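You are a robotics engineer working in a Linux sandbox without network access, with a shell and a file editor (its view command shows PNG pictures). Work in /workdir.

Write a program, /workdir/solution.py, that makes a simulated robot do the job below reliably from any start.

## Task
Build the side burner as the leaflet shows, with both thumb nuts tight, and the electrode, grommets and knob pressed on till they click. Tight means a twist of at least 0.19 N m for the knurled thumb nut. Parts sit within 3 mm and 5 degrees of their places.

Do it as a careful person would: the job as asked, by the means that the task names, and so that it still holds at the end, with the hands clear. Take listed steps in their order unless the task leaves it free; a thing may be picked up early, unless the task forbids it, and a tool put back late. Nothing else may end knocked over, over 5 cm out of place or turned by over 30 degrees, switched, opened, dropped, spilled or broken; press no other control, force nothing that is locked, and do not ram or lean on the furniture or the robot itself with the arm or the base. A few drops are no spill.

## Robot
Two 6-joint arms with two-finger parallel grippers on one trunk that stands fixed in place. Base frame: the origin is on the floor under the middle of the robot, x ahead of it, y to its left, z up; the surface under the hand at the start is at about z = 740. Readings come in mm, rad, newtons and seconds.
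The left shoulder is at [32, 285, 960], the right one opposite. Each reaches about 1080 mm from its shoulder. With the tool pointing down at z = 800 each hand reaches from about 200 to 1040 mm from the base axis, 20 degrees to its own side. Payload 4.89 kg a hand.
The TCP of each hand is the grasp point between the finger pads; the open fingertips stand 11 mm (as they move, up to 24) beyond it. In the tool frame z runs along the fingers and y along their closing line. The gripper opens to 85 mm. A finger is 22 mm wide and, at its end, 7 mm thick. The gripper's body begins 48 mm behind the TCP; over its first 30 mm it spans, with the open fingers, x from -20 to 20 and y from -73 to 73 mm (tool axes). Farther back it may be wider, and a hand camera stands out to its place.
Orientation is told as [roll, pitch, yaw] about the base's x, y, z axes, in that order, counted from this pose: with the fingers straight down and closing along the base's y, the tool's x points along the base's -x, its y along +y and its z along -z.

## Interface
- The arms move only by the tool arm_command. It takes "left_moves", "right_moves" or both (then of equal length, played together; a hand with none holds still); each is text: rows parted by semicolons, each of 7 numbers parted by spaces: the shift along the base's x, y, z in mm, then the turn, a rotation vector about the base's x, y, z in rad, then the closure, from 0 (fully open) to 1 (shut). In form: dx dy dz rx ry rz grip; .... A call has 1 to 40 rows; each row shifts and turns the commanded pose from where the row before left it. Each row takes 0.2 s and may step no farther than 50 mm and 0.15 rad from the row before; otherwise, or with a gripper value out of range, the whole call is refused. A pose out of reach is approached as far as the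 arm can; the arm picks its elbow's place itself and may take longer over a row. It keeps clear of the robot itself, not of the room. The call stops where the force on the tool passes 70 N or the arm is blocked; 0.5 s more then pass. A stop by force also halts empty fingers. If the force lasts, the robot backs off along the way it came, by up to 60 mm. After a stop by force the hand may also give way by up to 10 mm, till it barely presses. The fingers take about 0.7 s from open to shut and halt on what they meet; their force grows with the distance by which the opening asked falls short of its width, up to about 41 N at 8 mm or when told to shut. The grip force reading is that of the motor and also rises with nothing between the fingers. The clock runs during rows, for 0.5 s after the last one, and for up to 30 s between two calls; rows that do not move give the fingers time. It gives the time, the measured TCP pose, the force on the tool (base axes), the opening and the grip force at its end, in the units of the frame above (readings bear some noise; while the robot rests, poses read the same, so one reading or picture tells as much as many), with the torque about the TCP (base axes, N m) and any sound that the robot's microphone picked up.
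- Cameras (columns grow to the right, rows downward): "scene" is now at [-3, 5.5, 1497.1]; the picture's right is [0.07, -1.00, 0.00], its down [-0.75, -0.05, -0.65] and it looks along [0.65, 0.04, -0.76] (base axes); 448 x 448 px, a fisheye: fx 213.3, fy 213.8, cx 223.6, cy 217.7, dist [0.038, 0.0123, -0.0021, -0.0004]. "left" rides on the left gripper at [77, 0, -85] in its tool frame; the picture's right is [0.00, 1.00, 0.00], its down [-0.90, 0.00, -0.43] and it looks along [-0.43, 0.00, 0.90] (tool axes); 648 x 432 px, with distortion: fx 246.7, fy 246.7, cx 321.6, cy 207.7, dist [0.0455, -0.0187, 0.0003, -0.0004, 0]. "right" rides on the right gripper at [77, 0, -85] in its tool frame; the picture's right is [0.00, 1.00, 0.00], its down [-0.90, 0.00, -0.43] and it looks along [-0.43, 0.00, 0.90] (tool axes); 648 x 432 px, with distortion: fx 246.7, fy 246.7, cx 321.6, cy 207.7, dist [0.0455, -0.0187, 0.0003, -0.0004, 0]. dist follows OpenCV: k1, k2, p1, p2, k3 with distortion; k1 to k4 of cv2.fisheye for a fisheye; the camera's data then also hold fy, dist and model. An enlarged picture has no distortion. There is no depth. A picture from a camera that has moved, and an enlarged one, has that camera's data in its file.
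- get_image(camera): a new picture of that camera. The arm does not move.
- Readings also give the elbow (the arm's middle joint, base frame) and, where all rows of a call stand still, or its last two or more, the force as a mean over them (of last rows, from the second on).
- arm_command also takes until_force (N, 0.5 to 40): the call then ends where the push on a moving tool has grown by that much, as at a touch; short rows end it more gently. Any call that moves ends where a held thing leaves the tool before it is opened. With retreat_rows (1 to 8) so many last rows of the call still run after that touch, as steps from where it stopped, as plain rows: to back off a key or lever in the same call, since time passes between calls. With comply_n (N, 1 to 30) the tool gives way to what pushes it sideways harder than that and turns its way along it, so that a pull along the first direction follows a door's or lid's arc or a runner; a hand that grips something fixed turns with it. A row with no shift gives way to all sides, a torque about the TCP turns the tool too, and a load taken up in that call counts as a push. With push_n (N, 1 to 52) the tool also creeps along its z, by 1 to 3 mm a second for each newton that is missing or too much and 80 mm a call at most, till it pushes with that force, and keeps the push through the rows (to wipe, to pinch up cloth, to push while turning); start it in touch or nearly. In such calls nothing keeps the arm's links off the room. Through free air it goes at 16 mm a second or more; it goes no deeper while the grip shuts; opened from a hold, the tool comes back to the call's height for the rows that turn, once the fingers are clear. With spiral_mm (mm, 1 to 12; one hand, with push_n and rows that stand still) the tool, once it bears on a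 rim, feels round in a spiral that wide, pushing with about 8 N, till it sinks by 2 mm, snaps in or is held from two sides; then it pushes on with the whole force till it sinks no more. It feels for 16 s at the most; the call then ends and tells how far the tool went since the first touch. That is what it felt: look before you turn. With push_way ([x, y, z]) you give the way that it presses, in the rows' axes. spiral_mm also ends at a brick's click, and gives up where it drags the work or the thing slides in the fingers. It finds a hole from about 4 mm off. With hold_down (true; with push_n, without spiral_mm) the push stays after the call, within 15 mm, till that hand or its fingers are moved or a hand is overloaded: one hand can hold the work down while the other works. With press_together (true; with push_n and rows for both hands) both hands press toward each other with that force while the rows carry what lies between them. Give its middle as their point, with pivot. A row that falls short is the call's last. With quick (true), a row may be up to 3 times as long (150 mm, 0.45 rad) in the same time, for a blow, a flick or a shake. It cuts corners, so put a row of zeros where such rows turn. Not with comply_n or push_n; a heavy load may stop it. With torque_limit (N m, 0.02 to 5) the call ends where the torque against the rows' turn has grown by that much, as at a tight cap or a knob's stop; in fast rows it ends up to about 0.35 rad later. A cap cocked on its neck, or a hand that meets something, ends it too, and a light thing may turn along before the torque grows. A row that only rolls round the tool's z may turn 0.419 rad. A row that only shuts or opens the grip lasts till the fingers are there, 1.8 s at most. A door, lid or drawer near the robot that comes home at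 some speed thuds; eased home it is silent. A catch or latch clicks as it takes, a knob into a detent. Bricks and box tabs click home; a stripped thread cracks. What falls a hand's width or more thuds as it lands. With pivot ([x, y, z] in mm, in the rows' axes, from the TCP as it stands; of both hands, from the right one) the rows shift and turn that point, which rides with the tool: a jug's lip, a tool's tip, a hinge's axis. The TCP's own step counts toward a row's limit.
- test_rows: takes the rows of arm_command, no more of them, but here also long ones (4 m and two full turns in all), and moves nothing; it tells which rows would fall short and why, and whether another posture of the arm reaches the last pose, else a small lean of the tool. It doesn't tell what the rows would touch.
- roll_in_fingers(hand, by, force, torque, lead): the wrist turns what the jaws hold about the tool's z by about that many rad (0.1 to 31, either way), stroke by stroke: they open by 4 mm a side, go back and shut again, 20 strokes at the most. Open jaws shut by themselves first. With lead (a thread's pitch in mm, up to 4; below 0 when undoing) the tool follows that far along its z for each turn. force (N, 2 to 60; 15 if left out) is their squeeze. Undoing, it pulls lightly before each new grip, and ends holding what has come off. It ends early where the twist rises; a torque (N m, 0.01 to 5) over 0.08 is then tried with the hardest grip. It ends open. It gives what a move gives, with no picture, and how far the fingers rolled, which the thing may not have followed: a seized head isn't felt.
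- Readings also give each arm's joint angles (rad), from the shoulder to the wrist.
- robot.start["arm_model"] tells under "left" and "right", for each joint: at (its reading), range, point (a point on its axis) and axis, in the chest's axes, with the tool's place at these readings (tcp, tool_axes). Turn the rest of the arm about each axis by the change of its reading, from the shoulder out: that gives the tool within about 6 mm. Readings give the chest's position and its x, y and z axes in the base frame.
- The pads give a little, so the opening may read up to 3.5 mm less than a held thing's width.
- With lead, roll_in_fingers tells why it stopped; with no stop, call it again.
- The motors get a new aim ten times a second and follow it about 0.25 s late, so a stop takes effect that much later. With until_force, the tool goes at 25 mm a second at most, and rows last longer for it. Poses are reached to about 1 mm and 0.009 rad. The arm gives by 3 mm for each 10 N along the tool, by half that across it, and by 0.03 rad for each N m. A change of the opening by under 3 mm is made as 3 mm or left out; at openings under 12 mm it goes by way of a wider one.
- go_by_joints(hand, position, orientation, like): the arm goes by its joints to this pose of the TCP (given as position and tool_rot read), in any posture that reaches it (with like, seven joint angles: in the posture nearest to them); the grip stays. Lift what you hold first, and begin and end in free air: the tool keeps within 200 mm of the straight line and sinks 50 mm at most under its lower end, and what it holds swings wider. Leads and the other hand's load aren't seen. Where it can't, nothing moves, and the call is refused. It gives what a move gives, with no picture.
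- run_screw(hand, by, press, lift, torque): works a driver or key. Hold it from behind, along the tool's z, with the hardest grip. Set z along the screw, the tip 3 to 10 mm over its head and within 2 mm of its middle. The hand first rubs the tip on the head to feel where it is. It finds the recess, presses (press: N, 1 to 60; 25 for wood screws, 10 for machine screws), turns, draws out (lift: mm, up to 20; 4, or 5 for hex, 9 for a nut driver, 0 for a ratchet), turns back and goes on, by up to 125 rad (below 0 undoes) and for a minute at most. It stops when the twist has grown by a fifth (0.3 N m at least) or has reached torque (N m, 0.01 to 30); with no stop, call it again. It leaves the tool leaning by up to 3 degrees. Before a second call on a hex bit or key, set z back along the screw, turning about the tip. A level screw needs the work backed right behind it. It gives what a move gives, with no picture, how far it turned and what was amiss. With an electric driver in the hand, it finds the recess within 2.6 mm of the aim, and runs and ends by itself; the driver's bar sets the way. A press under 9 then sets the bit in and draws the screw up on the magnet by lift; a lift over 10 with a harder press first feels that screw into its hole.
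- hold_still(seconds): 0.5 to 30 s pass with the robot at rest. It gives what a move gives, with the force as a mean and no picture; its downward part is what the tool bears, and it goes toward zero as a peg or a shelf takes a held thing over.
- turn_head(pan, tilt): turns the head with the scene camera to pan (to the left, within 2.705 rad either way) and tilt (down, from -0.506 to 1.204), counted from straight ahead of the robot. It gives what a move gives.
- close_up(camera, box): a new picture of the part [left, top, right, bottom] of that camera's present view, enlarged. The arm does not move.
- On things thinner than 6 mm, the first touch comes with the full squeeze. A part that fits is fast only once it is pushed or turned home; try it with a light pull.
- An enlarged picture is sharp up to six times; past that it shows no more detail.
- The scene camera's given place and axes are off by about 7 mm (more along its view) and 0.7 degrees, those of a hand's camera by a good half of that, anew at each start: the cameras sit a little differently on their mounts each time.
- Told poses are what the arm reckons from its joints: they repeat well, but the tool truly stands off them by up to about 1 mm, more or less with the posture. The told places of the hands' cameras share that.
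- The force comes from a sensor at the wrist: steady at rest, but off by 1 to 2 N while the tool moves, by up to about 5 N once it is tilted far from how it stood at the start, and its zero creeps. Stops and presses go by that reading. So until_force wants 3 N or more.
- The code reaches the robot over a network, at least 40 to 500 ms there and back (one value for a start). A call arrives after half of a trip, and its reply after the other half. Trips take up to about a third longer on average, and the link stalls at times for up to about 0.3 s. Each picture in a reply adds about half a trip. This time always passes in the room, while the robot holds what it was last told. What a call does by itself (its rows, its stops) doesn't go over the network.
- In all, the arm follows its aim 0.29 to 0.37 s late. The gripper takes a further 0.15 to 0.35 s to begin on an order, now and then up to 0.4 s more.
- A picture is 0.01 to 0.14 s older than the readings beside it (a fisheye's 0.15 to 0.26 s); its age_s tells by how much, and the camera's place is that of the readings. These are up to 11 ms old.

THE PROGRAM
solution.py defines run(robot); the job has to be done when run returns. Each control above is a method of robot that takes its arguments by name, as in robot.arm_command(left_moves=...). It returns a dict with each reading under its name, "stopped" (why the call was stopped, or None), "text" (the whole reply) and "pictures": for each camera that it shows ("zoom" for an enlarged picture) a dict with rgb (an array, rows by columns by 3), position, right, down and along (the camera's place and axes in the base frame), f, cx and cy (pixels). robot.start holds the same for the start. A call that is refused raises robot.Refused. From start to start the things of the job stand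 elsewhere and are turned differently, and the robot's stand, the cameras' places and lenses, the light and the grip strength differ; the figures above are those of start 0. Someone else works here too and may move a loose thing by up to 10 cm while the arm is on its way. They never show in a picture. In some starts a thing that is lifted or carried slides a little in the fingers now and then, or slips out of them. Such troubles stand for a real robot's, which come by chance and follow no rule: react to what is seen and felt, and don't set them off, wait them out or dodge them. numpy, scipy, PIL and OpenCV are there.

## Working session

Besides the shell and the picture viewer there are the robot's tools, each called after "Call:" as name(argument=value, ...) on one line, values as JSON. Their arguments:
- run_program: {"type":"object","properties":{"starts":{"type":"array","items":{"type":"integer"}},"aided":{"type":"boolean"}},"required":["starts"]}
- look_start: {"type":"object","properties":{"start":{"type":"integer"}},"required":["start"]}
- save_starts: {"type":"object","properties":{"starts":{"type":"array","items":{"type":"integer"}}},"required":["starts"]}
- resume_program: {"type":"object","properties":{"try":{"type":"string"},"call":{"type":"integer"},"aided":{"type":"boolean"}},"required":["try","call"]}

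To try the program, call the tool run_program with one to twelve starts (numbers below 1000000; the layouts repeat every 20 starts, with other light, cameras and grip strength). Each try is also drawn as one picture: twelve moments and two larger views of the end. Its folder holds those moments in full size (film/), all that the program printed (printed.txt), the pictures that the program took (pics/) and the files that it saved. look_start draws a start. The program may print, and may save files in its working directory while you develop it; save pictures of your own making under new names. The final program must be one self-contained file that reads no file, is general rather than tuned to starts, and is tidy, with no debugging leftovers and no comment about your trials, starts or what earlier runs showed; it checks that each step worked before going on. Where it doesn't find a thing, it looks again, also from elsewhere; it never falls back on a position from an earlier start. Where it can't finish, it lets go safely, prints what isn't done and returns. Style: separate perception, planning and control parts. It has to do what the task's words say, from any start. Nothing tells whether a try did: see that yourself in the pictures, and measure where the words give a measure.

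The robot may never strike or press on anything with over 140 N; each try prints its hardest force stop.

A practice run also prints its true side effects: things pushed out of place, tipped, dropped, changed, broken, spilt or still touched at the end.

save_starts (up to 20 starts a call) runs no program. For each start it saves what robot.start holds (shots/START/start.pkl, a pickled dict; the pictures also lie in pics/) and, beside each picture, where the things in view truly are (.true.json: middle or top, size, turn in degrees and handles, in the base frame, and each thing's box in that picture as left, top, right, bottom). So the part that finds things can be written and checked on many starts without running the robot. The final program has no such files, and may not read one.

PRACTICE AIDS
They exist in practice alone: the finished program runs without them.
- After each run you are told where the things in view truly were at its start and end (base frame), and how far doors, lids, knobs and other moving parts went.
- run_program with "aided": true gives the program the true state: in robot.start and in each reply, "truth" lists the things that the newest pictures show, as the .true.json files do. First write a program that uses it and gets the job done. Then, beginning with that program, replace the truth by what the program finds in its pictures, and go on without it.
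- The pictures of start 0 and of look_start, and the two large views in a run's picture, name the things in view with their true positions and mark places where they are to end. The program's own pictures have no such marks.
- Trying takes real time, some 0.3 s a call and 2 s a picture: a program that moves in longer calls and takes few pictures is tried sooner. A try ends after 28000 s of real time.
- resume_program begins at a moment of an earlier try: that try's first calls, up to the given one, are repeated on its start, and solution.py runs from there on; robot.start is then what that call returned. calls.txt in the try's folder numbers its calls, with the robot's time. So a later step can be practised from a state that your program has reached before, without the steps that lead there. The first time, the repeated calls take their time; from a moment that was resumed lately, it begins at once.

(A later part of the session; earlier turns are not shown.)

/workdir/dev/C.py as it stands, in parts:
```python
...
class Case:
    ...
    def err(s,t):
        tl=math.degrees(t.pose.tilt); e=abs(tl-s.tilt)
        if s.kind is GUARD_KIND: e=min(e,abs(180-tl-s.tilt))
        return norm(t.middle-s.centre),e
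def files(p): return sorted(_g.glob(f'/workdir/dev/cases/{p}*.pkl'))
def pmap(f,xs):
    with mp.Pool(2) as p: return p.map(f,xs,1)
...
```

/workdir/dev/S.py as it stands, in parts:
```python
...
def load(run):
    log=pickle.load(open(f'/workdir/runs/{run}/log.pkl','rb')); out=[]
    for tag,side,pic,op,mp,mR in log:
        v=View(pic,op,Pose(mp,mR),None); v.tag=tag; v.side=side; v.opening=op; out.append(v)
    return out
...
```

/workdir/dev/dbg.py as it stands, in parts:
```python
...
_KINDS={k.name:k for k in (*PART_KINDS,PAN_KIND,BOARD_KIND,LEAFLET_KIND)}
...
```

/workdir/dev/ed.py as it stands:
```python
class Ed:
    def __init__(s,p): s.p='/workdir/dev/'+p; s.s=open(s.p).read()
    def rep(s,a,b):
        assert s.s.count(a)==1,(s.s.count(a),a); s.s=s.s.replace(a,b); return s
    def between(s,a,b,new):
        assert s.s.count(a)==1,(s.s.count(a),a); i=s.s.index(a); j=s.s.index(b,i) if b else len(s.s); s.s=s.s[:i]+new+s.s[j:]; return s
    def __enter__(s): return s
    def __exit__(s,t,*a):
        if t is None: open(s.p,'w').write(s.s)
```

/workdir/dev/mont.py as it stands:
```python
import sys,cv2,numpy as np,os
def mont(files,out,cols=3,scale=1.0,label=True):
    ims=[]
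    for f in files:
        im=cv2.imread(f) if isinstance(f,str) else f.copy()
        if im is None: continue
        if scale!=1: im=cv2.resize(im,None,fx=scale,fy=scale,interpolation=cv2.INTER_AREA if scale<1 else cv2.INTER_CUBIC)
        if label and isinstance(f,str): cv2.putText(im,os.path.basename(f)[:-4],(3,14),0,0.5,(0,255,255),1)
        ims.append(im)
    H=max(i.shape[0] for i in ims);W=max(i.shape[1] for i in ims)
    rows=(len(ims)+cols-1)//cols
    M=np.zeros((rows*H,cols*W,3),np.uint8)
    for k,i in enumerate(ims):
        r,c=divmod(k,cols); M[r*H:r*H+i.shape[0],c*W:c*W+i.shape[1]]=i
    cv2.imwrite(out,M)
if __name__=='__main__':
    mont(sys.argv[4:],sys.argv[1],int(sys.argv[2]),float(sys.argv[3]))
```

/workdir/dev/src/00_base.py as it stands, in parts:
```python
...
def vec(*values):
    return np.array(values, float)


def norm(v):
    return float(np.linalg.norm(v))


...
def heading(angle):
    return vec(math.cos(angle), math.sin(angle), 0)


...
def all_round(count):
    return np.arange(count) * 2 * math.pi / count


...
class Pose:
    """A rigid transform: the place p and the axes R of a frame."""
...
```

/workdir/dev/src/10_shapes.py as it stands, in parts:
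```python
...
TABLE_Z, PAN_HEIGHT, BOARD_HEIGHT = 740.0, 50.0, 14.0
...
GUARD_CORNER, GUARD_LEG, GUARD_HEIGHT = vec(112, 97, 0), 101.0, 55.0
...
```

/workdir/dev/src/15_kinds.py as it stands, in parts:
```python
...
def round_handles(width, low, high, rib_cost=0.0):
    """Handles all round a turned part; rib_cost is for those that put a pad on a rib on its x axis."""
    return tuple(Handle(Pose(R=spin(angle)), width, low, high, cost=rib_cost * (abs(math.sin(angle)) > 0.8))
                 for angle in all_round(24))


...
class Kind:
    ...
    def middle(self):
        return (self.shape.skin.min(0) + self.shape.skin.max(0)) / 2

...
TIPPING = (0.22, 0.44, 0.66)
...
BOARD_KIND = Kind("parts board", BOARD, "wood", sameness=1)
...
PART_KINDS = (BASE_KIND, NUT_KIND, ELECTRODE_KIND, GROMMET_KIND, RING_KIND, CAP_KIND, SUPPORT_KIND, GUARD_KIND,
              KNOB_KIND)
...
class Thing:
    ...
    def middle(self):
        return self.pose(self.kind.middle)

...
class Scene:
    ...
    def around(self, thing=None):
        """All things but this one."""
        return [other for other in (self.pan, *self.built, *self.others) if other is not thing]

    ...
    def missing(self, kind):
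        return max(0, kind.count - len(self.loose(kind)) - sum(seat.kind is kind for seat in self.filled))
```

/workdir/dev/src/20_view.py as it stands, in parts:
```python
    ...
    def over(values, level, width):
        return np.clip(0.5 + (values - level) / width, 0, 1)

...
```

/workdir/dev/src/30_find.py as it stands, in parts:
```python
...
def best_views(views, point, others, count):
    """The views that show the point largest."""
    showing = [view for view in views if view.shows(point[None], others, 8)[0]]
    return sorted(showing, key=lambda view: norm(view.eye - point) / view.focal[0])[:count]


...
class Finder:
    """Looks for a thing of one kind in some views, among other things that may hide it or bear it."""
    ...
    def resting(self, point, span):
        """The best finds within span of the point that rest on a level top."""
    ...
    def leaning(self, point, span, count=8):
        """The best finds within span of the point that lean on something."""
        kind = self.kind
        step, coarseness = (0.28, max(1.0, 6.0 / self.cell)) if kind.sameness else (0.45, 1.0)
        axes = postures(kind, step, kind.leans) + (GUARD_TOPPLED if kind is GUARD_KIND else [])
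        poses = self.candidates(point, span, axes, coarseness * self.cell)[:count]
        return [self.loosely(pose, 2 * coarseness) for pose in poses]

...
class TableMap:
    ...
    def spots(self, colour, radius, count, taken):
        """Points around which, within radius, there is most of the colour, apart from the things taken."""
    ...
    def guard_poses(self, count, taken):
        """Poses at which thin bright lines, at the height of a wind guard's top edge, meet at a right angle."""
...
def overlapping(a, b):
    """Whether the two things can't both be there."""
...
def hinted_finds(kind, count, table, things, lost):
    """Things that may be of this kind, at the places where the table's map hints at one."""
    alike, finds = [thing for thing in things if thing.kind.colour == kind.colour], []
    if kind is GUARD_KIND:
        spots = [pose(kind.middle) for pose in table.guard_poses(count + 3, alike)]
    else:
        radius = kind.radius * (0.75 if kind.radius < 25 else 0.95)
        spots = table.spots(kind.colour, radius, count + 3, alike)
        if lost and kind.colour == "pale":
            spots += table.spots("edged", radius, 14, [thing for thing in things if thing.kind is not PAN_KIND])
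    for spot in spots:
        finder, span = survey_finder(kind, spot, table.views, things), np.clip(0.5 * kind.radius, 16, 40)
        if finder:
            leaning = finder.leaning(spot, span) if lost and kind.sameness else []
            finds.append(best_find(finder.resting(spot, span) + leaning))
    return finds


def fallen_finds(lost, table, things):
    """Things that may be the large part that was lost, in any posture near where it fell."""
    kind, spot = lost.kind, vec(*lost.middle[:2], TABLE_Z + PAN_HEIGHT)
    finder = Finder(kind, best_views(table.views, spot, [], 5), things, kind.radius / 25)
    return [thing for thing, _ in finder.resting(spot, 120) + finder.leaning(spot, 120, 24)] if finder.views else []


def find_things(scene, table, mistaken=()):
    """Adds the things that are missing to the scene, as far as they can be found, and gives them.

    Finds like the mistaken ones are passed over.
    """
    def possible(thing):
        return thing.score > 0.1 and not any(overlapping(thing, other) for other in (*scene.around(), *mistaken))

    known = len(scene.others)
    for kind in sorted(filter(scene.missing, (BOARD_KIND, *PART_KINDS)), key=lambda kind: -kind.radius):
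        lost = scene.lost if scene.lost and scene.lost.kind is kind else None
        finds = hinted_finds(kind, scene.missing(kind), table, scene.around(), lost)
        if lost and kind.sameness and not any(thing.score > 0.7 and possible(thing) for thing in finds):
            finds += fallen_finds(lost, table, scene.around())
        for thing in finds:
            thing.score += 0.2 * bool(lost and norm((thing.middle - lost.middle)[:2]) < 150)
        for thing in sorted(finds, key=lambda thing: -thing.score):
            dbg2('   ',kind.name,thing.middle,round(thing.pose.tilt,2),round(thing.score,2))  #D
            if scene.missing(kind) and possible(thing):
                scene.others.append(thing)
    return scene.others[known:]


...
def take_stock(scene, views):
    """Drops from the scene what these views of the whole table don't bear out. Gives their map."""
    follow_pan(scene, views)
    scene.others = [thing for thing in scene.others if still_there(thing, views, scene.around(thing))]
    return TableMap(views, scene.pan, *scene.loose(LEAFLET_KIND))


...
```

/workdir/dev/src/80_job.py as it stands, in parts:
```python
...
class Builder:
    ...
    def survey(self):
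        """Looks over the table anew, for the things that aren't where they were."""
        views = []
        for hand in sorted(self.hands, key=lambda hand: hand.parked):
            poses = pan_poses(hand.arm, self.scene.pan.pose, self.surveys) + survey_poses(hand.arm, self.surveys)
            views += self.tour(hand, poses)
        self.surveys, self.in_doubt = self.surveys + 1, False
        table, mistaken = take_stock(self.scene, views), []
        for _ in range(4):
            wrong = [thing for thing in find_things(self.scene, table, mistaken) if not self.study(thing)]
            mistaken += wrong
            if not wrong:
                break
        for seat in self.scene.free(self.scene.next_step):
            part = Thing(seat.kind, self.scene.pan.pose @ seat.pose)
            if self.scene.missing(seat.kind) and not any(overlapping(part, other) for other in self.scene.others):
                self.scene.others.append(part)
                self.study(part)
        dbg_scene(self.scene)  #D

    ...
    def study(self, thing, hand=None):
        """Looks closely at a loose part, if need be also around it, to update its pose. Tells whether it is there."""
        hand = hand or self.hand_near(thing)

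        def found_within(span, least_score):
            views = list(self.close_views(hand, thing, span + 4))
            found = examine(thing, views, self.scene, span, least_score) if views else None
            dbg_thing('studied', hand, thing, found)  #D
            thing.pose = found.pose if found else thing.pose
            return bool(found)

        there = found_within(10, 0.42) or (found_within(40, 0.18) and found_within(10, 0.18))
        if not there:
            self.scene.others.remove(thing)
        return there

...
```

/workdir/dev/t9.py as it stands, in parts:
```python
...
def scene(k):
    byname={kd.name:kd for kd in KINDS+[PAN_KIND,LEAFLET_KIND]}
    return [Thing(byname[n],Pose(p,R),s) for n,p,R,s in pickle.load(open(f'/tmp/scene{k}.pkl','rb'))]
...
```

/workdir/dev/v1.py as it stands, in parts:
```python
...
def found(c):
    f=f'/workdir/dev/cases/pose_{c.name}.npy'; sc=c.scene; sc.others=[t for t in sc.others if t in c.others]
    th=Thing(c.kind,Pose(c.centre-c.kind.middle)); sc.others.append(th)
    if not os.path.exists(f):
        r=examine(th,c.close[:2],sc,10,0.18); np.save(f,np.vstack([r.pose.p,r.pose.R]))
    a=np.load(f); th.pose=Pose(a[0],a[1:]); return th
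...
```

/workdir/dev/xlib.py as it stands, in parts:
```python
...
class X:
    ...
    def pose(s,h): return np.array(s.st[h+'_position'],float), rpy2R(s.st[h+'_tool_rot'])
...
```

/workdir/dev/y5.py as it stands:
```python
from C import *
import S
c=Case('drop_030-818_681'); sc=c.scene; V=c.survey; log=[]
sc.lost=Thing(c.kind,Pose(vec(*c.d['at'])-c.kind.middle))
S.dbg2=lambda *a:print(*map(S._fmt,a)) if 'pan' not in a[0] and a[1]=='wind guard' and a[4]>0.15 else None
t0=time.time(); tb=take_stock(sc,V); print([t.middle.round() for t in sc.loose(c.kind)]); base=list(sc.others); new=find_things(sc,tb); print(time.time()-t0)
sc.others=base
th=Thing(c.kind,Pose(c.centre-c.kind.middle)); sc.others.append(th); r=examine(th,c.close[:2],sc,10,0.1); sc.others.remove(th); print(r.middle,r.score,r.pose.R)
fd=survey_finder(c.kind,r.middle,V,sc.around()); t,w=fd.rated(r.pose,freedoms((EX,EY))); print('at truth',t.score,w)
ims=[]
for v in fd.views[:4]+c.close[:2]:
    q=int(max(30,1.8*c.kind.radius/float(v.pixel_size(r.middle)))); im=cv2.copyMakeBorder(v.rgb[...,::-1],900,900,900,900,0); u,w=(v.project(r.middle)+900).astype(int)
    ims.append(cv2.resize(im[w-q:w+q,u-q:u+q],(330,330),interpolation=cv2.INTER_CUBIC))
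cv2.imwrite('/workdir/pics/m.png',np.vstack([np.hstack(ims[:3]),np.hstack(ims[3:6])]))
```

```bash
cd /workdir/dev; cat src/15_kinds.py; cat src/20_view.py
```

```text
@dataclass(frozen=True, eq=False)
class Handle:
    """Where a thing can be gripped: across the y of frame, between two heights of that frame."""
    frame: Pose
    width: float
    low: float
    high: float
    length: float = 3.0   # of the patch that a pad can touch, along the frame's x
    cost: float = 0.0
    slack: float = 10.0   # by how much the fingers open wider than the width
    give: float = 0.0     # by how much the width may shrink as the thing turns between the closing fingers
    offsets: tuple = (0, 5, -5)   # how far to the side of the patch a pad's middle may be

    @property
    def opening(self):
        return max(self.width + self.slack, 15.0)


def round_handles(width, low, high, rib_cost=0.0):
    """Handles all round a turned part; rib_cost is for those that put a pad on a rib on its x axis."""
    return tuple(Handle(Pose(R=spin(angle)), width, low, high, cost=rib_cost * (abs(math.sin(angle)) > 0.8))
                 for angle in all_round(24))


def flat_handles(places, width, low, high):
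    """Handles on straight walls; places holds each one's direction, distance from the origin and cost."""
    return tuple(Handle(Pose(distance * heading(angle), spin(angle + flip)), width, low, high, 16.0, cost)
                 for angle, distance, cost in places for flip in (0, math.pi))


@dataclass(frozen=True, eq=False)
class Kind:
    """A kind of thing: what it looks like, how many there are and where it can be gripped."""
    name: str
    shape: Shape
    colour: str             # None: it has no colour to go by
    count: int = 1
    sameness: int = 0       # in how many turns about its axis it looks the same; 0: round
    rests: tuple = (0.0,)   # the tilts at which it may come to rest on a level top
    leans: tuple = ()       # tilts that stand for all those at which it may lean on something
    shiny: bool = False     # shows its colour only on top
    handles: tuple = ()
    squeeze: float = 12.0   # by how much the opening asked falls short of its width

    def middle(self):
        return (self.shape.skin.min(0) + self.shape.skin.max(0)) / 2

    def radius(self):
        return float(np.linalg.norm(self.shape.skin - self.middle, axis=1).max())


TUMBLING = dict(rests=(0.0, math.pi / 2, math.pi), leans=(0.5, 1.0, 2.1, 2.6))
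TIPPING = (0.22, 0.44, 0.66)
PAN_KIND = Kind("pan", PAN, "pale", sameness=1)
BOARD_KIND = Kind("parts board", BOARD, "wood", sameness=1)
LEAFLET_KIND = Kind("leaflet", LEAFLET, "pale", sameness=1)
BASE_KIND = Kind("burner base", BASE, "pale", sameness=2, rests=(0.0, math.pi), leans=(*TIPPING, 1.57, 2.7),
                 handles=round_handles(54, 6, 22))
NUT_KIND = Kind("thumb nut", NUT, "pale", 2, shiny=True, handles=round_handles(24.5, 4, 14.5), **TUMBLING)
ELECTRODE_KIND = Kind("electrode", ELECTRODE, "pale", handles=round_handles(12, 9, 31.5), **TUMBLING)
GROMMET_KIND = Kind("grommet", GROMMET, "red", 4, handles=round_handles(18, 7, 19), squeeze=8.0, **TUMBLING)
RING_KIND = Kind("flame ring", RING, "brass", handles=round_handles(57, 6, 18), **TUMBLING)
CAP_KIND = Kind("burner cap", CAP, "dark", handles=round_handles(58, 6, 13), **TUMBLING)
SUPPORT_KIND = Kind("pan support", SUPPORT, "dark", sameness=4, leans=TIPPING,
                    handles=flat_handles([(math.pi / 4 + k * math.pi / 2, 32, 0) for k in range(4)], 6, 44, 55))
GUARD_KIND = Kind("wind guard", GUARD, None, 2, sameness=1, leans=(*TIPPING, 0.9),
                  handles=flat_handles([(angle, distance, cost) for angle in (0, math.pi / 2) for distance, cost
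                                        in ((28, 0), (45, 1), (65, 3), (88, 9))], 1.5, 33, 55))
KNOB_KIND = Kind("knob", KNOB, "dark", handles=round_handles(38, 5, 24, rib_cost=4.0), **TUMBLING)
PART_KINDS = (BASE_KIND, NUT_KIND, ELECTRODE_KIND, GROMMET_KIND, RING_KIND, CAP_KIND, SUPPORT_KIND, GUARD_KIND,
              KNOB_KIND)


@dataclass(eq=False)
class Thing:
    kind: Kind
    pose: Pose
    score: float = 1.0

    @property
    def middle(self):
        return self.pose(self.kind.middle)

    @property
    def skin(self):
        return self.pose(self.kind.shape.skin)


@dataclass(frozen=True, eq=False)
class Seat:
    """A part's place in the pan's frame."""
    kind: Kind
    pose: Pose
    depth: float        # how far above that place the part first meets what it goes on
    floor: float        # the height, in the part's frame, that the fingers have to keep above
    fixing: str = "rest"
    turns: int = 24     # in how many turns about its axis it may go in
    free_gap: float = 2.5   # a touch higher above that place than this means that the part hasn't found its way in


STEPS = [
    [Seat(BASE_KIND, Pose(), STUD_HEIGHT, 6.0, turns=2)],
    [Seat(NUT_KIND, Pose(stud + UP * 4), STUD_HEIGHT - 4, 3.0, "screw", free_gap=8.3) for stud in STUDS],
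    [Seat(ELECTRODE_KIND, Pose(ELECTRODE_HOLE - UP * 9), 9.0, 13.5, "press", free_gap=4.0)],
    [Seat(GROMMET_KIND, Pose(hole - UP * 7), 7.0, 11.0, "press", free_gap=3.5) for hole in GROMMET_HOLES],
    [Seat(RING_KIND, Pose(UP * 16), 6.0, 7.0)],
    [Seat(CAP_KIND, Pose(UP * 28), 6.0, 7.0)],
    [Seat(SUPPORT_KIND, Pose(UP * 4.5), 7.5, 40.0, turns=4, free_gap=4.0)],
    [Seat(GUARD_KIND, Pose(GUARD_CORNER * (side, 1, 1), spin(angle)), 12.0, 30.0, turns=1)
     for side, angle in ((1, math.pi), (-1, -math.pi / 2))],
    [Seat(KNOB_KIND, Pose(STEM + UP * 3), 14.0, 6.0, "press", turns=1, free_gap=5.0)],
]
SEATS = [seat for step in STEPS for seat in step]
PUSH_FITS = {seat.kind for seat in SEATS if seat.fixing == "press"}


class Scene:
    """What is known of the things on the table."""

    def __init__(self, pan):
        self.pan = Thing(PAN_KIND, pan)
        self.others = []       # the leaflet, the board and the loose parts
        self.filled = []       # the seats that have their part
        self.clicked = set()   # the seats whose push fit has clicked, but may have come loose since
        self.lost = None       # the last part that left the fingers, where it was then
        self.table = None      # the map of the table as it was at first

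    @property
    def built(self):
        return [Thing(seat.kind, self.pan.pose @ seat.pose) for seat in self.filled]

    @property
    def next_step(self):
        return next(filter(self.free, STEPS), None)

    def around(self, thing=None):
        """All things but this one."""
        return [other for other in (self.pan, *self.built, *self.others) if other is not thing]

    def loose(self, kind):
        return [thing for thing in self.others if thing.kind is kind]

    def free(self, seats):
        return [seat for seat in seats if seat not in self.filled]

    def has_entered(self, thing, seat):
        """Whether the thing stands in the seat, and may be partly or wholly fixed there."""
        x, y, z = (self.pan.pose @ seat.pose).local(thing.pose.p)
        return seat.fixing != "rest" and math.hypot(x, y) < 5 and z < seat.free_gap and thing.pose.tilt < 0.15

    def reopen(self):
        """Counts the push fits as loose again, and the support that stands in them."""
        for seat, part in zip(list(self.filled), self.built):
            if seat.fixing == "press" or seat.kind is SUPPORT_KIND:
                self.filled.remove(seat)
                self.clicked.add(seat)
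                self.others.append(part)

    def missing(self, kind):
        return max(0, kind.count - len(self.loose(kind)) - sum(seat.kind is kind for seat in self.filled))

# ======================================================================================
# Perception: cameras and edges
# ======================================================================================

DIRECTIONS = 8
SHINE = np.float32([1, -0.3, 0.3])   # weights of the channels that set bright steel off from the table
COLOURS = ("table", "wood", "red", "brass", "dark", "pale")


def tint(logs):
    """Redness, blueness and brightness from the logarithms of a picture's channels."""
    return np.stack([logs[..., 0] - logs[..., 1], logs[..., 2] - logs[..., 1], logs.mean(-1)], -1)


def colour_maps(relative_tint):
    """How surely (0 to 1) each pixel has each of COLOURS, from its tint against the green table's."""
    def over(values, level, width):
        return np.clip(0.5 + (values - level) / width, 0, 1)

    red, blue, bright = np.moveaxis(relative_tint, -1, 0)
    grey = over(red + 0.5 * blue, 0.1, 0.06) * over(red, 0.05, 0.04) * over(-red, -0.42, 0.1) * over(blue, -0.04, 0.04)
    return {"table": over(-np.abs(red), -0.07, 0.05) * over(-np.abs(blue), -0.09, 0.06),
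            "wood": over(red, 0.14, 0.06) * over(-red, -0.4, 0.1) * over(-blue, 0.045, 0.04) * over(blue, -0.27, 0.1),
            "red": over(red, 0.48, 0.16) * over(blue, -0.28, 0.1),
            "brass": over(-blue, 0.32, 0.12) * over(red, 0.15, 0.1),
            "dark": grey * over(-bright, 0.1, 0.2),
            "pale": grey * over(bright, -0.3, 0.2)}


def pooled(image, grain):
    """The image with grain pixels to a cell."""
    small = cv2.resize(image, None, fx=1 / grain, fy=1 / grain, interpolation=cv2.INTER_AREA)
    return cv2.GaussianBlur(small, (0, 0), 0.6)


def edge_maps(logs, grain):
    """How surely (0 to 1) an edge or a thin line runs through each cell, for each of DIRECTIONS across it."""
    dx, dy = (cv2.Sobel(logs, cv2.CV_32F, k, 1 - k, scale=1 / 8) for k in (1, 0))
    cosine, sine = pooled((dx * dx - dy * dy).sum(-1), grain), pooled((2 * dx * dy).sum(-1), grain)
    energy, across = grain * np.hypot(cosine, sine), np.arctan2(sine, cosine)
    strength = np.minimum(energy / (0.8 * cv2.GaussianBlur(energy, (0, 0), 1.5) + 0.04 ** 2), 1)
    return [strength * np.maximum(np.cos(across - 2 * math.pi * k / DIRECTIONS), 0) for k in range(DIRECTIONS)]


class Camera:
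    """The lens of a picture, at a pose of the tool. mount is its true pose in the frame of its told one."""

    def __init__(self, picture, tool, opening, mount):
        self.tool, self.told = tool, tool @ CAMERA_ON_TOOL
        self.pose = self.told @ mount
        self.focal = vec(picture["f"], picture.get("fy", picture["f"]))
        self.middle = vec(picture["cx"], picture["cy"]) - 0.5
        self.distortion = np.array(picture.get("dist", np.zeros(5)), float)
        self.size = vec(*np.shape(picture["rgb"])[1::-1])
        self.opening, self.fingers = opening, finger_blocks(opening)

    @property
    def eye(self):
        return self.pose.p

    def project(self, points, pose=None):
        local = (pose or self.pose).local(points)
        depth = np.maximum(local[..., 2], 1e-3)
        x, y = np.clip(local[..., 0] / depth, -1.9, 1.9), np.clip(local[..., 1] / depth, -1.3, 1.3)
        k1, k2, p1, p2, k3 = self.distortion
        r2 = x * x + y * y
        stretch = 1 + r2 * (k1 + r2 * (k2 + r2 * k3))
        bent = np.stack([x * stretch + 2 * p1 * x * y + p2 * (r2 + 2 * x * x),
                         y * stretch + p1 * (r2 + 2 * y * y) + 2 * p2 * x * y], -1)
        return np.where(local[..., 2:] > 1, bent * self.focal + self.middle, -1e4)

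    def pixel_size(self, points):
        return np.maximum(self.pose.local(points)[..., 2], 1) / self.focal[0]

    def inside(self, pixels, border=2):
        return ((pixels >= border) & (pixels < self.size - 1 - border)).all(-1)

    def behind_fingers(self, points, margin=1.0):
        local, eye = self.tool.local(points), self.tool.local(self.eye)
        return np.any([block.hides(local, eye, margin) for block in self.fingers], 0)

    def behind(self, things, points):
        """Which of the points the things hide."""
        hidden = np.zeros(len(points), bool)
        way = unit(points - self.eye)
        for thing in things:
            middle = thing.middle - self.eye
            close = middle @ middle - (way @ middle) ** 2 < thing.kind.radius ** 2
            if close.any():
                hidden[close] |= thing.kind.shape.hides(thing.pose.local(points[close]), thing.pose.local(self.eye))
        return hidden

    def shows(self, points, things, border=2):
        return self.inside(self.project(points), border) & ~self.behind_fingers(points) & ~self.behind(things, points)

    def share_shown(self, thing, others):
        """How much (0 to 1) of the thing's edges, as seen from here, is in the picture and not hidden."""
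        shape = thing.kind.shape
        points, _ = shape.edges(thing.pose.local(self.eye), max(shape.pitch, thing.kind.radius / 9))
        return float(self.shows(thing.pose(points), others).sum() / max(len(points), 1))


class View(Camera):
    """One picture of a hand's camera; table_tint is the table's colour in that camera."""

    def __init__(self, picture, opening, mount, table_tint):
        u, _, vt = np.linalg.svd(np.array([picture["right"], picture["down"], picture["along"]], float).T)
        super().__init__(picture, Pose(picture["position"], u @ vt) @ CAMERA_ON_TOOL.inverse(), opening, mount)
        self.rgb = np.asarray(picture["rgb"])[..., :3]
        self.table_tint = table_tint

    @property
    @functools.lru_cache(6)
    def logs(self):
        return np.log(cv2.GaussianBlur(self.rgb.astype(np.float32), (0, 0), 0.8) + 12)

    def colours(self):
        return colour_maps(tint(self.logs) - self.table_tint)

    def free_pixels(self, margin=3.0):
        """A mask of the pixels that the gripper doesn't cover."""
        mask = np.ones(self.rgb.shape[:2], np.uint8)
        for block in self.fingers:
            skin = Block(block.low - margin, block.high + margin).skin(12)
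            pixels = self.project(self.tool(skin))
            pixels = pixels[pixels[:, 0] > -1e4]
            cv2.fillConvexPoly(mask, cv2.convexHull(np.round(pixels).astype(np.int32)), 0)
        return mask

    def sample(self, image, pixels):
        flat = np.asarray(pixels, np.float32).reshape(-1, pixels.shape[-2], 2)
        found = cv2.remap(image, flat, None, cv2.INTER_LINEAR, borderMode=cv2.BORDER_REPLICATE)
        return found.reshape(pixels.shape[:-1] + image.shape[2:])

    @functools.lru_cache(16)
    def cues(self, grain):
        """Maps (-100 to 100) of the edges in each direction and of each colour, with grain pixels to a cell."""
        logs = np.log(pooled(self.rgb.astype(np.float32), grain) + 12)
        maps = [*edge_maps(self.logs, grain), *colour_maps(tint(logs) - self.table_tint).values()]
        return np.pad(np.dstack([np.int8(200 * sure - 100) for sure in maps]), ((1, 1), (1, 1), (0, 0)))


class Plan:
    """A level grid of points, onto which pictures are redrawn as if from straight above."""

    def __init__(self, low, high, z, cell):
        self.low, self.cell, self.z = np.array(low[:2], float), cell, z
        x, y = np.meshgrid(np.arange(low[0], high[0], cell), np.arange(low[1], high[1], cell))
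        self.points = np.stack([x, y, np.full_like(x, z)], -1)

    def draw(self, view, image):
        """The redrawn image, and where it holds anything."""
        pixels = view.project(self.points)
        free = view.sample(view.free_pixels() * np.uint8(255), pixels) > 250
        return view.sample(image, pixels), view.inside(pixels) & free

    def place(self, cells):
        cells = np.asarray(cells, float)
        return np.concatenate([self.low + cells * self.cell, np.full(cells.shape[:-1] + (1,), self.z)], -1)

    def cells(self, points):
        return (np.asarray(points)[..., :2] - self.low) / self.cell


class EdgeMatch:
    """The picture's edges that lie next to a shape's visible edges, within reach mm."""

    def __init__(self, view, shape, pose, reach, others=()):
        points, tangents = shape.edges(pose.local(view.eye))
        world = pose(points)
        keep = view.shows(world, others)
        self.view, self.points, world = view, points[keep], world[keep]
        self.scale = view.pixel_size(world)
        pixels = view.project(world)
        self.normal = unit(view.project(pose(self.points + 0.2 * tangents[keep])) - pixels)[:, ::-1] * (1, -1)
        self.target, self.weight = pixels, np.zeros(len(pixels))
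        if len(pixels):
            scale = float(np.median(self.scale))
            self._search(pixels, max(1.5, reach / scale), shape.line_width and shape.line_width / scale)

    def _colours(self, pixels, offsets):
        across = pixels[:, None] + offsets[:, None] * self.normal[:, None]
        along = (self.normal[:, ::-1] * (1, -1))[:, None]
        return sum(self.view.sample(self.view.logs, across + k * along) for k in (-1.5, 0, 1.5)) / 3

    def _search(self, pixels, reach, line_width):
        step = max(0.5, reach / 24)
        offsets = step * np.arange(-math.ceil(reach / step) - 1, math.ceil(reach / step) + 2)
        if line_width:
            def shine(offset):
                return self._colours(pixels, offsets + offset) @ SHINE
            middle = (shine(-0.3 * line_width) + shine(0) + shine(0.3 * line_width)) / 3
            beside = 0.5 * line_width + 2
            change = 1.5 * np.maximum(middle - np.maximum(shine(-beside), shine(beside)), 0)
        else:
            after, before = (np.exp(self._colours(pixels, offsets + k * step)) for k in (2, -2))
            change = np.linalg.norm((after - before) / np.mean(after + before, 1, keepdims=True) * 2, axis=-1)
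        peak = (change[:, 1:-1] >= change[:, :-2]) & (change[:, 1:-1] > change[:, 2:])
        strength = change ** 2 / (change ** 2 + 0.15 ** 2)
        best = 1 + np.argmax(peak * (change ** 0.7 * np.exp(-(offsets / reach) ** 2))[:, 1:-1], 1)
        rows = np.arange(len(pixels))
        before, here, after = (change[rows, best + k] for k in (-1, 0, 1))
        fraction = np.clip(0.5 * (before - after) / np.minimum(before - 2 * here + after, -1e-9), -1, 1)
        self.target = pixels + (offsets[best] + fraction * step)[:, None] * self.normal
        self.weight = strength[rows, best] * peak[rows, best - 1]

    def gaps(self, pose, camera=None):
        return np.sum((self.view.project(pose(self.points), camera) - self.target) * self.normal, -1) * self.scale


def settle(gaps_of, weight, count, spread, stiffness):
    """The count parameters that close the gaps best, ignoring gaps much wider than spread."""
    values, step = np.zeros(count), 1e-3
    gaps = gaps_of(values)
    slopes = np.stack([(gaps_of(step * one) - gaps) / step for one in np.eye(count)], 1)
    for _ in range(5):
        trust = weight / (1 + ((gaps + slopes @ values) / spread) ** 2) ** 2
        weighted = slopes.T * trust
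        values = np.linalg.solve(weighted @ slopes + np.diag(stiffness * np.ones(count)), -weighted @ gaps)
    return values


def freedoms(shifts=(), turns=(), size=20.0):
    """Columns of twists: shifts along and turns about the given axes, the turns scaled to move size by 1 mm."""
    return np.array([[*axis, 0, 0, 0] for axis in shifts] + [[0, 0, 0, *(axis / size)] for axis in turns]).T


def fit_pose(kind, pose, views, free, reaches=(3, 2, 1.2, 0.8, 0.6), others=(), riders=(), stiffness=0.05):
    """Moves a thing, as free allows, onto the pictures' edges. Gives its pose and how well it fits (0 to 1).

    others may hide it; riders have a kind and a pose in its frame, and move with it.
    """
    support = 0.0
    places = [Pose()] + [rider.pose for rider in riders]
    for reach in reaches:
        members = [Thing(kind, pose)] + [Thing(rider.kind, pose @ rider.pose) for rider in riders]
        matches = [(place, EdgeMatch(view, member.kind.shape, member.pose, reach,
                                     [*others, *(other for other in members if other is not member)]))
                   for view in views for place, member in zip(places, members)]
        weight = np.concatenate([match.weight for _, match in matches])
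        if weight.sum() < 4:
            return pose, 0.0

        def gaps_of(values):
            moved = pose.nudged(free @ values, kind.middle)
            return np.concatenate([match.gaps(moved @ place) for place, match in matches])

        values = settle(gaps_of, weight, free.shape[1], reach * 0.7, stiffness)
        slack = np.maximum(0.35, 0.7 * np.concatenate([match.scale for _, match in matches]))
        support = float(np.mean(weight * np.exp(-0.5 * (gaps_of(values) / slack) ** 2)))
        pose = pose.nudged(free @ values, kind.middle)
    return pose, support


LEVEL = freedoms((EX, EY), (UP,), 80.0)


def spot_pan(view):
    """The pan's rough pose, from the pattern of its dark holes; None where that isn't seen."""
    plan = Plan(view.eye - 520, view.eye + 520, TABLE_Z + PAN_HEIGHT, 1.5)
    bright, valid = plan.draw(view, view.logs.mean(2))
    around = cv2.morphologyEx(bright, cv2.MORPH_CLOSE, cv2.getStructuringElement(cv2.MORPH_ELLIPSE, (21, 21)))
    dark = (around - bright > 0.45) & valid
    _, _, stats, middles = cv2.connectedComponentsWithStats(dark.astype(np.uint8))
    width, height, area = (stats[:, 2:] * (plan.cell, plan.cell, plan.cell ** 2)).T
    spots = plan.place(middles[(area > 20) & (np.maximum(width, height) < 34) & (area > 0.45 * width * height)])
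    pattern = np.array([*GROMMET_HOLES, ELECTRODE_HOLE, STEM])
    best, best_score = None, 3.3
    for (i, j), (a, b) in itertools.product(itertools.permutations(range(4), 2), itertools.combinations(spots, 2)):
        if abs(norm(b - a) / norm(pattern[j] - pattern[i]) - 1) > 0.06:
            continue
        axes = spin(bearing(b - a) - bearing(pattern[j] - pattern[i]))
        pose = Pose((a + b) / 2 - axes @ (pattern[i] + pattern[j]) / 2, axes)
        miss = np.linalg.norm(pose(pattern)[:, None] - spots, axis=-1).min(1)
        hits = np.exp(-0.5 * (miss / 6) ** 2)
        if hits.sum() > best_score and hits[4:].max() > 0.5:
            best, best_score = pose, hits.sum()
    return best


def calibrate(views, pan):
    """Finds the camera's true mount and the pan's pose from views of the bare pan with the hand turned.

    Also gives how well the views then show the pan (0 to 1), each one by itself.
    """
    mount, matches = Pose(), []
    for view in views:
        seen = spot_pan(view)
        own, _ = fit_pose(PAN_KIND, seen if seen and norm(seen.p - pan.p) < 30 else pan, [view], LEVEL, (6, 4))
        own, _ = fit_pose(PAN_KIND, own, [view], freedoms(np.eye(3), np.eye(3), 100.0), (5, 3, 2, 1.2))
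        matches.append(EdgeMatch(view, PAN, own, 1.2))
    camera_free, pan_free = freedoms(np.eye(3), np.eye(3), 200.0), freedoms(np.eye(3), (UP,), 100.0)
    for spread in (20, 5, 1, 0.7, 0.5, 0.5):
        weight = np.concatenate([match.weight for match in matches] + [[20.0]])

        def gaps_of(values):
            moved, pose = mount.nudged(camera_free @ values[:6]), pan.nudged(pan_free @ values[6:])
            height = 0.1 * (pose.p[2] - TABLE_Z - PAN_HEIGHT)
            return np.concatenate([match.gaps(pose, match.view.told @ moved) for match in matches] + [[height]])

        values = settle(gaps_of, weight, 10, spread, 1e-3)
        mount, pan = mount.nudged(camera_free @ values[:6]), pan.nudged(pan_free @ values[6:])
        for view in views:
            view.pose = view.told @ mount
        if spread <= 1:
            matches = [EdgeMatch(view, PAN, pan, 1.0) for view in views]
    return mount, pan, [np.mean(match.weight * np.exp(-0.5 * (match.gaps(pan) / 0.6) ** 2)) for match in matches]
```

```bash
cd /workdir/dev; ls cases | grep drop | wc -l; cat > z1.py <<'EOF'
from C import *
for f in files('drop'):
    d=pickle.load(open(f,'rb'))
    if _KINDS[d['kind']].sameness: print(f.split('/')[-1], d['kind'], d['truth']['centre'], d['truth']['tilt'], np.round(d['at']), round(norm((vec(*d['at'])-vec(*d['truth']['centre']))[:2])))
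EOF
sed -i 's/_KINDS/S._KINDS/; 1a import S' z1.py; python z1.py; time python y5.py
```

```text
254
drop_022-200_1261.pkl pan support [753.0, 344.0, 767.0] 0.0 [739. 263. 852.] 82
drop_022-200_1330.pkl wind guard [763.0, -62.0, 792.0] 25.0 [687.   3. 896.] 100
drop_022-202_1031.pkl wind guard [837.0, -380.0, 767.0] 0.0 [ 840. -376.  798.] 5
drop_022-202_945.pkl pan support [743.0, 391.0, 767.0] 0.0 [748. 390. 851.] 5
drop_022-203_107.pkl burner base [639.0, 272.0, 781.0] 24.0 [654. 185. 836.] 88
drop_022-203_1342.pkl pan support [757.0, 296.0, 767.0] 0.0 [724. 212. 851.] 91
drop_022-203_1429.pkl wind guard [847.0, -257.0, 767.0] 0.0 [ 838. -160.  897.] 97
drop_022-204_1065.pkl wind guard [787.0, -199.0, 767.0] 0.0 [ 789. -197.  798.] 3
drop_022-204_107.pkl burner base [554.0, 263.0, 751.0] 0.0 [599. 205. 835.] 74
drop_022-207_107.pkl burner base [397.0, 274.0, 751.0] 0.0 [439. 240. 835.] 54
drop_022-207_1282.pkl wind guard [673.0, -269.0, 767.0] 0.0 [ 695. -249.  896.] 30
drop_022-207_901.pkl pan support [670.0, 186.0, 792.0] 21.0 [657.  65. 852.] 122
drop_022-210_1147.pkl wind guard [842.0, -45.0, 817.0] 0.0 [849. -27. 852.] 19
drop_022-210_927.pkl pan support [894.0, 324.0, 767.0] 0.0 [874. 251. 851.] 76
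drop_022-212_1239.pkl pan support [746.0, 33.0, 822.0] 0.0 [744.  33. 856.] 2
drop_022-214_1015.pkl wind guard [862.0, -278.0, 767.0] 0.0 [ 801. -195.  897.] 104
drop_022-214_1084.pkl wind guard [633.0, -481.0, 767.0] 0.0 [ 646. -481.  867.] 13
drop_022-214_945.pkl pan support [742.0, 305.0, 767.0] 0.0 [742. 305. 852.] 0
drop_024-405_110.pkl burner base [589.0, 531.0, 751.0] 0.0 [588. 530. 751.] 2
drop_024-405_791.pkl wind guard [857.0, -324.0, 767.0] 0.0 [ 856. -320.  766.] 4
drop_024-409_111.pkl burner base [676.0, 233.0, 751.0] 0.0 [677. 228. 781.] 5
drop_024-411_111.pkl burner base [571.0, 272.0, 751.0] 0.0 [571. 271. 782.] 1
drop_024-411_703.pkl pan support [741.0, 169.0, 791.0] 21.0 [746. 361. 794.] 192
drop_024-413_115.pkl burner base [561.0, 17.0, 807.0] 9.0 [477. 120. 781.] 133
drop_024-413_641.pkl wind guard [861.0, -491.0, 767.0] 0.0 [ 868. -500.  798.] 12
drop_024-418_641.pkl wind guard [732.0, -293.0, 767.0] 0.0 [ 748. -295.  798.] 16
drop_024-418_714.pkl wind guard [750.0, -448.0, 767.0] 0.0 [ 749. -436.  797.] 12
drop_027-700_111.pkl burner base [707.0, 133.0, 811.0] 4.0 [709. 108. 836.] 25
drop_027-700_519.pkl wind guard [801.0, -217.0, 767.0] 0.0 [ 814. -229.  867.] 18
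drop_027-701_111.pkl burner base [412.0, 106.0, 751.0] 0.0 [411. 106. 835.] 1
drop_027-701_530.pkl pan support [655.0, 154.0, 772.0] 3.0 [654.  86. 852.] 69
drop_027-707_584.pkl pan support [689.0, 314.0, 767.0] 0.0 [685. 313. 797.] 4
drop_027-716_665.pkl pan support [746.0, 387.0, 767.0] 0.0 [756. 389. 894.] 10
drop_027-716_741.pkl wind guard [897.0, -196.0, 767.0] 0.0 [ 893. -200.  852.] 5
drop_027-717_884.pkl pan support [713.0, 142.0, 767.0] 0.0 [712. 140. 798.] 3
drop_030-804_449.pkl pan support [742.0, 141.0, 796.0] 18.0 [748.  15. 872.] 126
drop_030-808_581.pkl wind guard [907.0, -271.0, 767.0] 0.0 [ 894. -210.  927.] 63
drop_030-809_582.pkl wind guard [748.0, -220.0, 767.0] 0.0 [ 695. -120.  896.] 113
drop_030-809_655.pkl wind guard [748.0, -457.0, 767.0] 0.0 [ 748. -450.  888.] 7
drop_030-811_659.pkl pan support [746.0, 361.0, 767.0] 0.0 [747. 360. 798.] 1
drop_030-811_733.pkl wind guard [938.0, -319.0, 767.0] 0.0 [ 921. -314.  873.] 18
drop_030-811_807.pkl wind guard [484.0, 148.0, 767.0] 0.0 [512. 121. 896.] 39
drop_030-818_681.pkl wind guard [798.0, -269.0, 791.0] 90.0 [ 727. -152.  897.] 136
[array([ 748., -436.,  768.])]
    wind guard [647.6 -89.8 873.4] 1.06 0.41
    wind guard [647.3 -88.6 872.6] 1.03 0.41
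    wind guard [648.2 -88.5 868.8] 1.09 0.36
    wind guard [652.2 -89.9 814.6] 0.07 0.22
    wind guard [648.8 -78.5 862.9] 0.94 0.19
103.94038653373718
[ 797.641 -270.5    791.019] 0.9264236765062308 [[ 0.96  -0.007 -0.279]
 [-0.279 -0.028 -0.96 ]
 [-0.001  1.    -0.029]]
at truth 0.5219740653223381 630.3027527295187
real	1m53.008s
user	2m4.278s
sys	0m1.651s
```

View /workdir/pics/m.png

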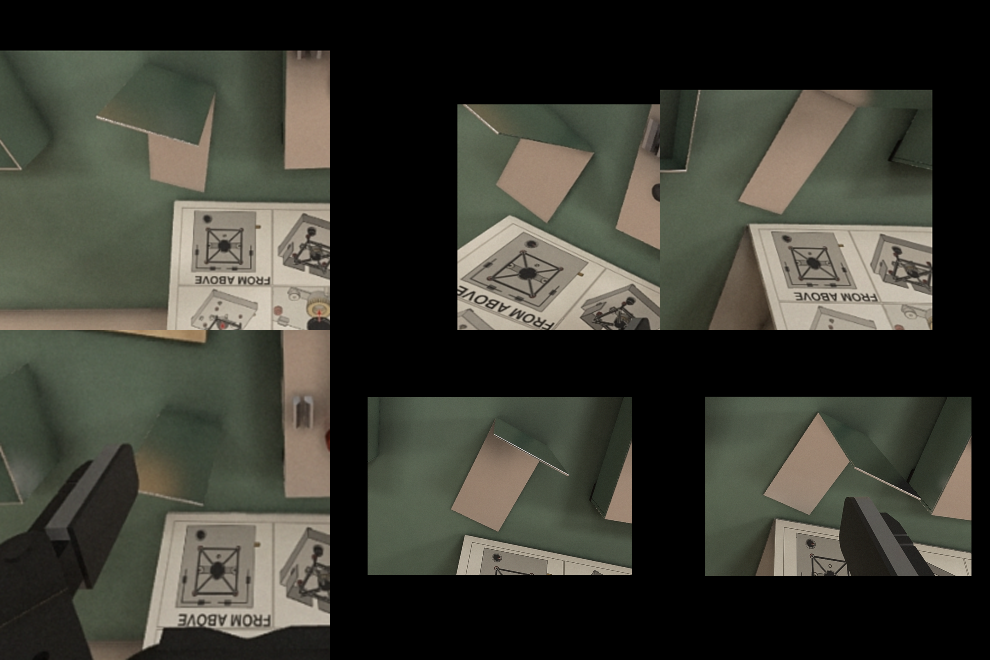

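```bash
cd /workdir/dev; cat > e1.py <<'EOF'
from ed import Ed
with Ed('src/15_kinds.py') as e:
    e.rep('''    squeeze: float = 12.0   # by how much the opening asked falls short of its width
''','''    squeeze: float = 12.0   # by how much the opening asked falls short of its width
    least_score: float = 0.18   # that close views have to give it
''')
    e.rep('''                 handles=round_handles(54, 6, 22))''','''                 handles=round_handles(54, 6, 22), least_score=0.5)''')
    e.rep('''sameness=4, leans=TIPPING,''','''sameness=4, leans=TIPPING, least_score=0.5,''')
    e.rep('''leans=(*TIPPING, 0.9),''','''leans=(*TIPPING, 0.9), least_score=0.7,''')
with Ed('src/30_find.py') as e:
    e.rep('''        spots = [pose(kind.middle) for pose in table.guard_poses(count + 3, alike)]
''','''        spots = [pose(kind.middle) for pose in table.guard_poses(count + 3, alike)]
        if lost:   # a leg that lies flat looks pale
            spots += table.spots("pale", 0.5 * GUARD_HEIGHT, 2, things)
''')
    e.rep('''    kind, spot = lost.kind, vec(*lost.middle[:2], TABLE_Z + PAN_HEIGHT)
    finder = Finder(kind, best_views(table.views, spot, [], 5), things, kind.radius / 25)
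    return [thing for thing, _ in finder.resting(spot, 120) + finder.leaning(spot, 120, 24)] if finder.views else []
''','''    kind, finds = lost.kind, []
    for shift in (0, *(120 * heading(angle) for angle in all_round(6))):
        spot = vec(*lost.middle[:2], TABLE_Z + PAN_HEIGHT) + shift
        finder = Finder(kind, best_views(table.views, spot, [], 4), things, kind.radius / 25)
        if finder.views:
            finds += finder.resting(spot, 72) + finder.leaning(spot, 72)
    return [thing for thing, _ in finds]
''')
    e.rep('''def find_things(scene, table, mistaken=()):
    """Adds the things that are missing to the scene, as far as they can be found, and gives them.

    Finds like the mistaken ones are passed over.
    """
''','''def find_things(scene, table, study=None):
    """Adds the things that are missing to the scene, as far as they can be found.

    study, if given, looks at each find closely, and takes it out of the scene again if it was mistaken.
    """
''')
    e.rep('''    known = len(scene.others)
    for kind in sorted(filter(scene.missing, (BOARD_KIND, *PART_KINDS)), key=lambda kind: -kind.radius):
        lost = scene.lost if scene.lost and scene.lost.kind is kind else None
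''','''    for kind in sorted(filter(scene.missing, (BOARD_KIND, *PART_KINDS)), key=lambda kind: -kind.radius):
        lost, mistaken = scene.lost if scene.lost and scene.lost.kind is kind else None, []
''')
    e.rep('''            if scene.missing(kind) and possible(thing):
                scene.others.append(thing)
    return scene.others[known:]
''','''            if scene.missing(kind) and len(mistaken) < 4 and possible(thing):
                scene.others.append(thing)
                if study and not study(thing):
                    mistaken.append(thing)
''')
with Ed('src/80_job.py') as e:
    e.rep('''        table, mistaken = take_stock(self.scene, views), []
        for _ in range(4):
            wrong = [thing for thing in find_things(self.scene, table, mistaken) if not self.study(thing)]
            mistaken += wrong
            if not wrong:
                break
''','''        find_things(self.scene, take_stock(self.scene, views), self.study)
''')
    e.rep('''        there = found_within(10, 0.42) or (found_within(40, 0.18) and found_within(10, 0.18))
''','''        least = thing.kind.least_score
        there = found_within(10, max(0.42, least)) or (found_within(40, 0.18) and found_within(10, least))
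''')
EOF
python e1.py; cat S.py | head -30; time python y5.py
```

```text
import glob as _g
for _f in sorted(_g.glob('/workdir/dev/src/*.py'))+['/workdir/dev/dbg.py']: exec(compile(open(_f).read(),_f,'exec'))
VERBOSE=False
def dbg(*a):
    if VERBOSE: print(*map(_fmt,a))
dbg2=dbg
import pickle, json, time
from mont import mont
np.set_printoptions(precision=3,suppress=True,linewidth=200)
def overlay(view,items,scale=1):
    im=cv2.resize(view.rgb[...,::-1].copy(),None,fx=scale,fy=scale,interpolation=cv2.INTER_CUBIC)
    for shape,pose in items:
        pts,_=shape.edges(pose.local(view.eye)); w=pose(pts)
        if len(w)==0: continue
        hid=view.behind_fingers(w)
        for (u,v),h in zip((view.project(w)+.5)*scale-.5,hid):
            if -5<u<5000 and -5<v<5000: cv2.circle(im,(int(round(u*16)),int(round(v*16))),12,(255,0,255) if h else (0,255,255),-1,cv2.LINE_AA,4)
    return im
def load(run):
    log=pickle.load(open(f'/workdir/runs/{run}/log.pkl','rb')); out=[]
    for tag,side,pic,op,mp,mR in log:
        v=View(pic,op,Pose(mp,mR),None); v.tag=tag; v.side=side; v.opening=op; out.append(v)
    return out
def rundir(run): return sorted(_g.glob(f'/workdir/runs/{run}*'))[-1]
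def views_of(run,idx):
    f=open(rundir(run)+'/views.pkl','rb'); out={}; k=0
    while k<=max(idx):
        try: side,pic,op,mp,mR,tt,truth,n=pickle.load(f)
        except EOFError: break
        if k in idx:
[array([ 748., -436.,  768.])]
    wind guard [797.3 -268.6 792.3] 1.57 1.01
    wind guard [797.3 -268.6 792.3] 1.57 1.01
53.292102336883545
[ 797.641 -270.5    791.019] 0.9264236765062308 [[ 0.96  -0.007 -0.279]
 [-0.279 -0.028 -0.96 ]
 [-0.001  1.    -0.029]]
at truth 0.5219740653223381 630.3027527295187
real	1m3.208s
user	1m11.764s
sys	0m1.803s
```

```bash
cd /workdir/dev; cat > z2.py <<'EOF'
from C import *
import S
def one(f):
    c=Case(f); sc=c.scene; t0=time.time()
    lost=Thing(c.kind,Pose(vec(*c.d['at'])-c.kind.middle)); V=c.survey
    tb=take_stock(sc,V)
    finds=sorted(fallen_finds(lost,tb,sc.around()),key=lambda t:-t.score)
    finds=[t for t in finds if not any(overlapping(t,o) for o in sc.around())]
    good=[t for t in finds if norm(t.middle-c.centre)<max(10,0.2*c.kind.radius)]; bad=[t for t in finds if norm(t.middle-c.centre)>max(20,0.4*c.kind.radius)]
    print(c.tag,'good',good and (round(good[0].score,2),np.round(c.err(good[0]))),'bad',bad and (round(bad[0].score,2),bad[0].middle.round()),round(time.time()-t0),flush=True)
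if __name__=='__main__':
    pmap(one,[f for f in files('drop') if any(a in f for a in sys.argv[1:])])
EOF
timeout 570 python z2.py 818_681 200_1330 203_107 207_901 411_703 413_115 700_111 804_449 701_530 809_582 210_1147
```

```text
022-200_1330 guar z792 T25 good (0.8, array([2., 1.])) bad (0.19, array([649.,  34., 768.])) 251
022-203_107 base z781 T24 good (0.89, array([1., 0.])) bad (0.15, array([747., 214., 764.])) 425
022-207_901 supp z792 T21 good (0.91, array([1., 0.])) bad (-0.18, array([671.,  58., 846.])) 236
```

```bash
cd /workdir/dev; cat > e1.py <<'EOF'
from ed import Ed
with Ed('src/30_find.py') as e:
    e.rep('''def fallen_finds(lost, table, things):
    """Things that may be the large part that was lost, in any posture near where it fell."""
    kind, finds = lost.kind, []
    for shift in (0, *(120 * heading(angle) for angle in all_round(6))):
        spot = vec(*lost.middle[:2], TABLE_Z + PAN_HEIGHT) + shift
        finder = Finder(kind, best_views(table.views, spot, [], 4), things, kind.radius / 25)
        if finder.views:
            finds += finder.resting(spot, 72) + finder.leaning(spot, 72)
    return [thing for thing, _ in finds]
''','''def fallen_finds(lost, shift, table, things):
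    """Things that may be the large part that was lost, in any posture, about that far from where it fell."""
    kind, spot = lost.kind, vec(*lost.middle[:2], TABLE_Z + PAN_HEIGHT) + shift
    finder = Finder(kind, best_views(table.views, spot, [], 4), things, kind.radius / 25)
    return [thing for thing, _ in finder.resting(spot, 72) + finder.leaning(spot, 72, 12)] if finder.views else []
''')
    e.rep('''        if lost and kind.sameness and not any(thing.score > 0.7 and possible(thing) for thing in finds):
            finds += fallen_finds(lost, table, scene.around())
''','''        for shift in (0, *(120 * heading(angle) for angle in all_round(6))):
            if lost and kind.sameness and not any(thing.score > 0.7 and possible(thing) for thing in finds):
                finds += fallen_finds(lost, shift, table, scene.around())
''')
EOF
python e1.py; (python u7.py 200_1330 203_107 207_901 411_703 413_115 700_111 804_449 701_530 809_582 210_1147 818_681 > /tmp/u7.txt 2>&1; cat /tmp/u7.txt)
```

```text
Still running in the background as job /tmp/bash_jobs.1000/f1a735243e25 (pid 31084).
```

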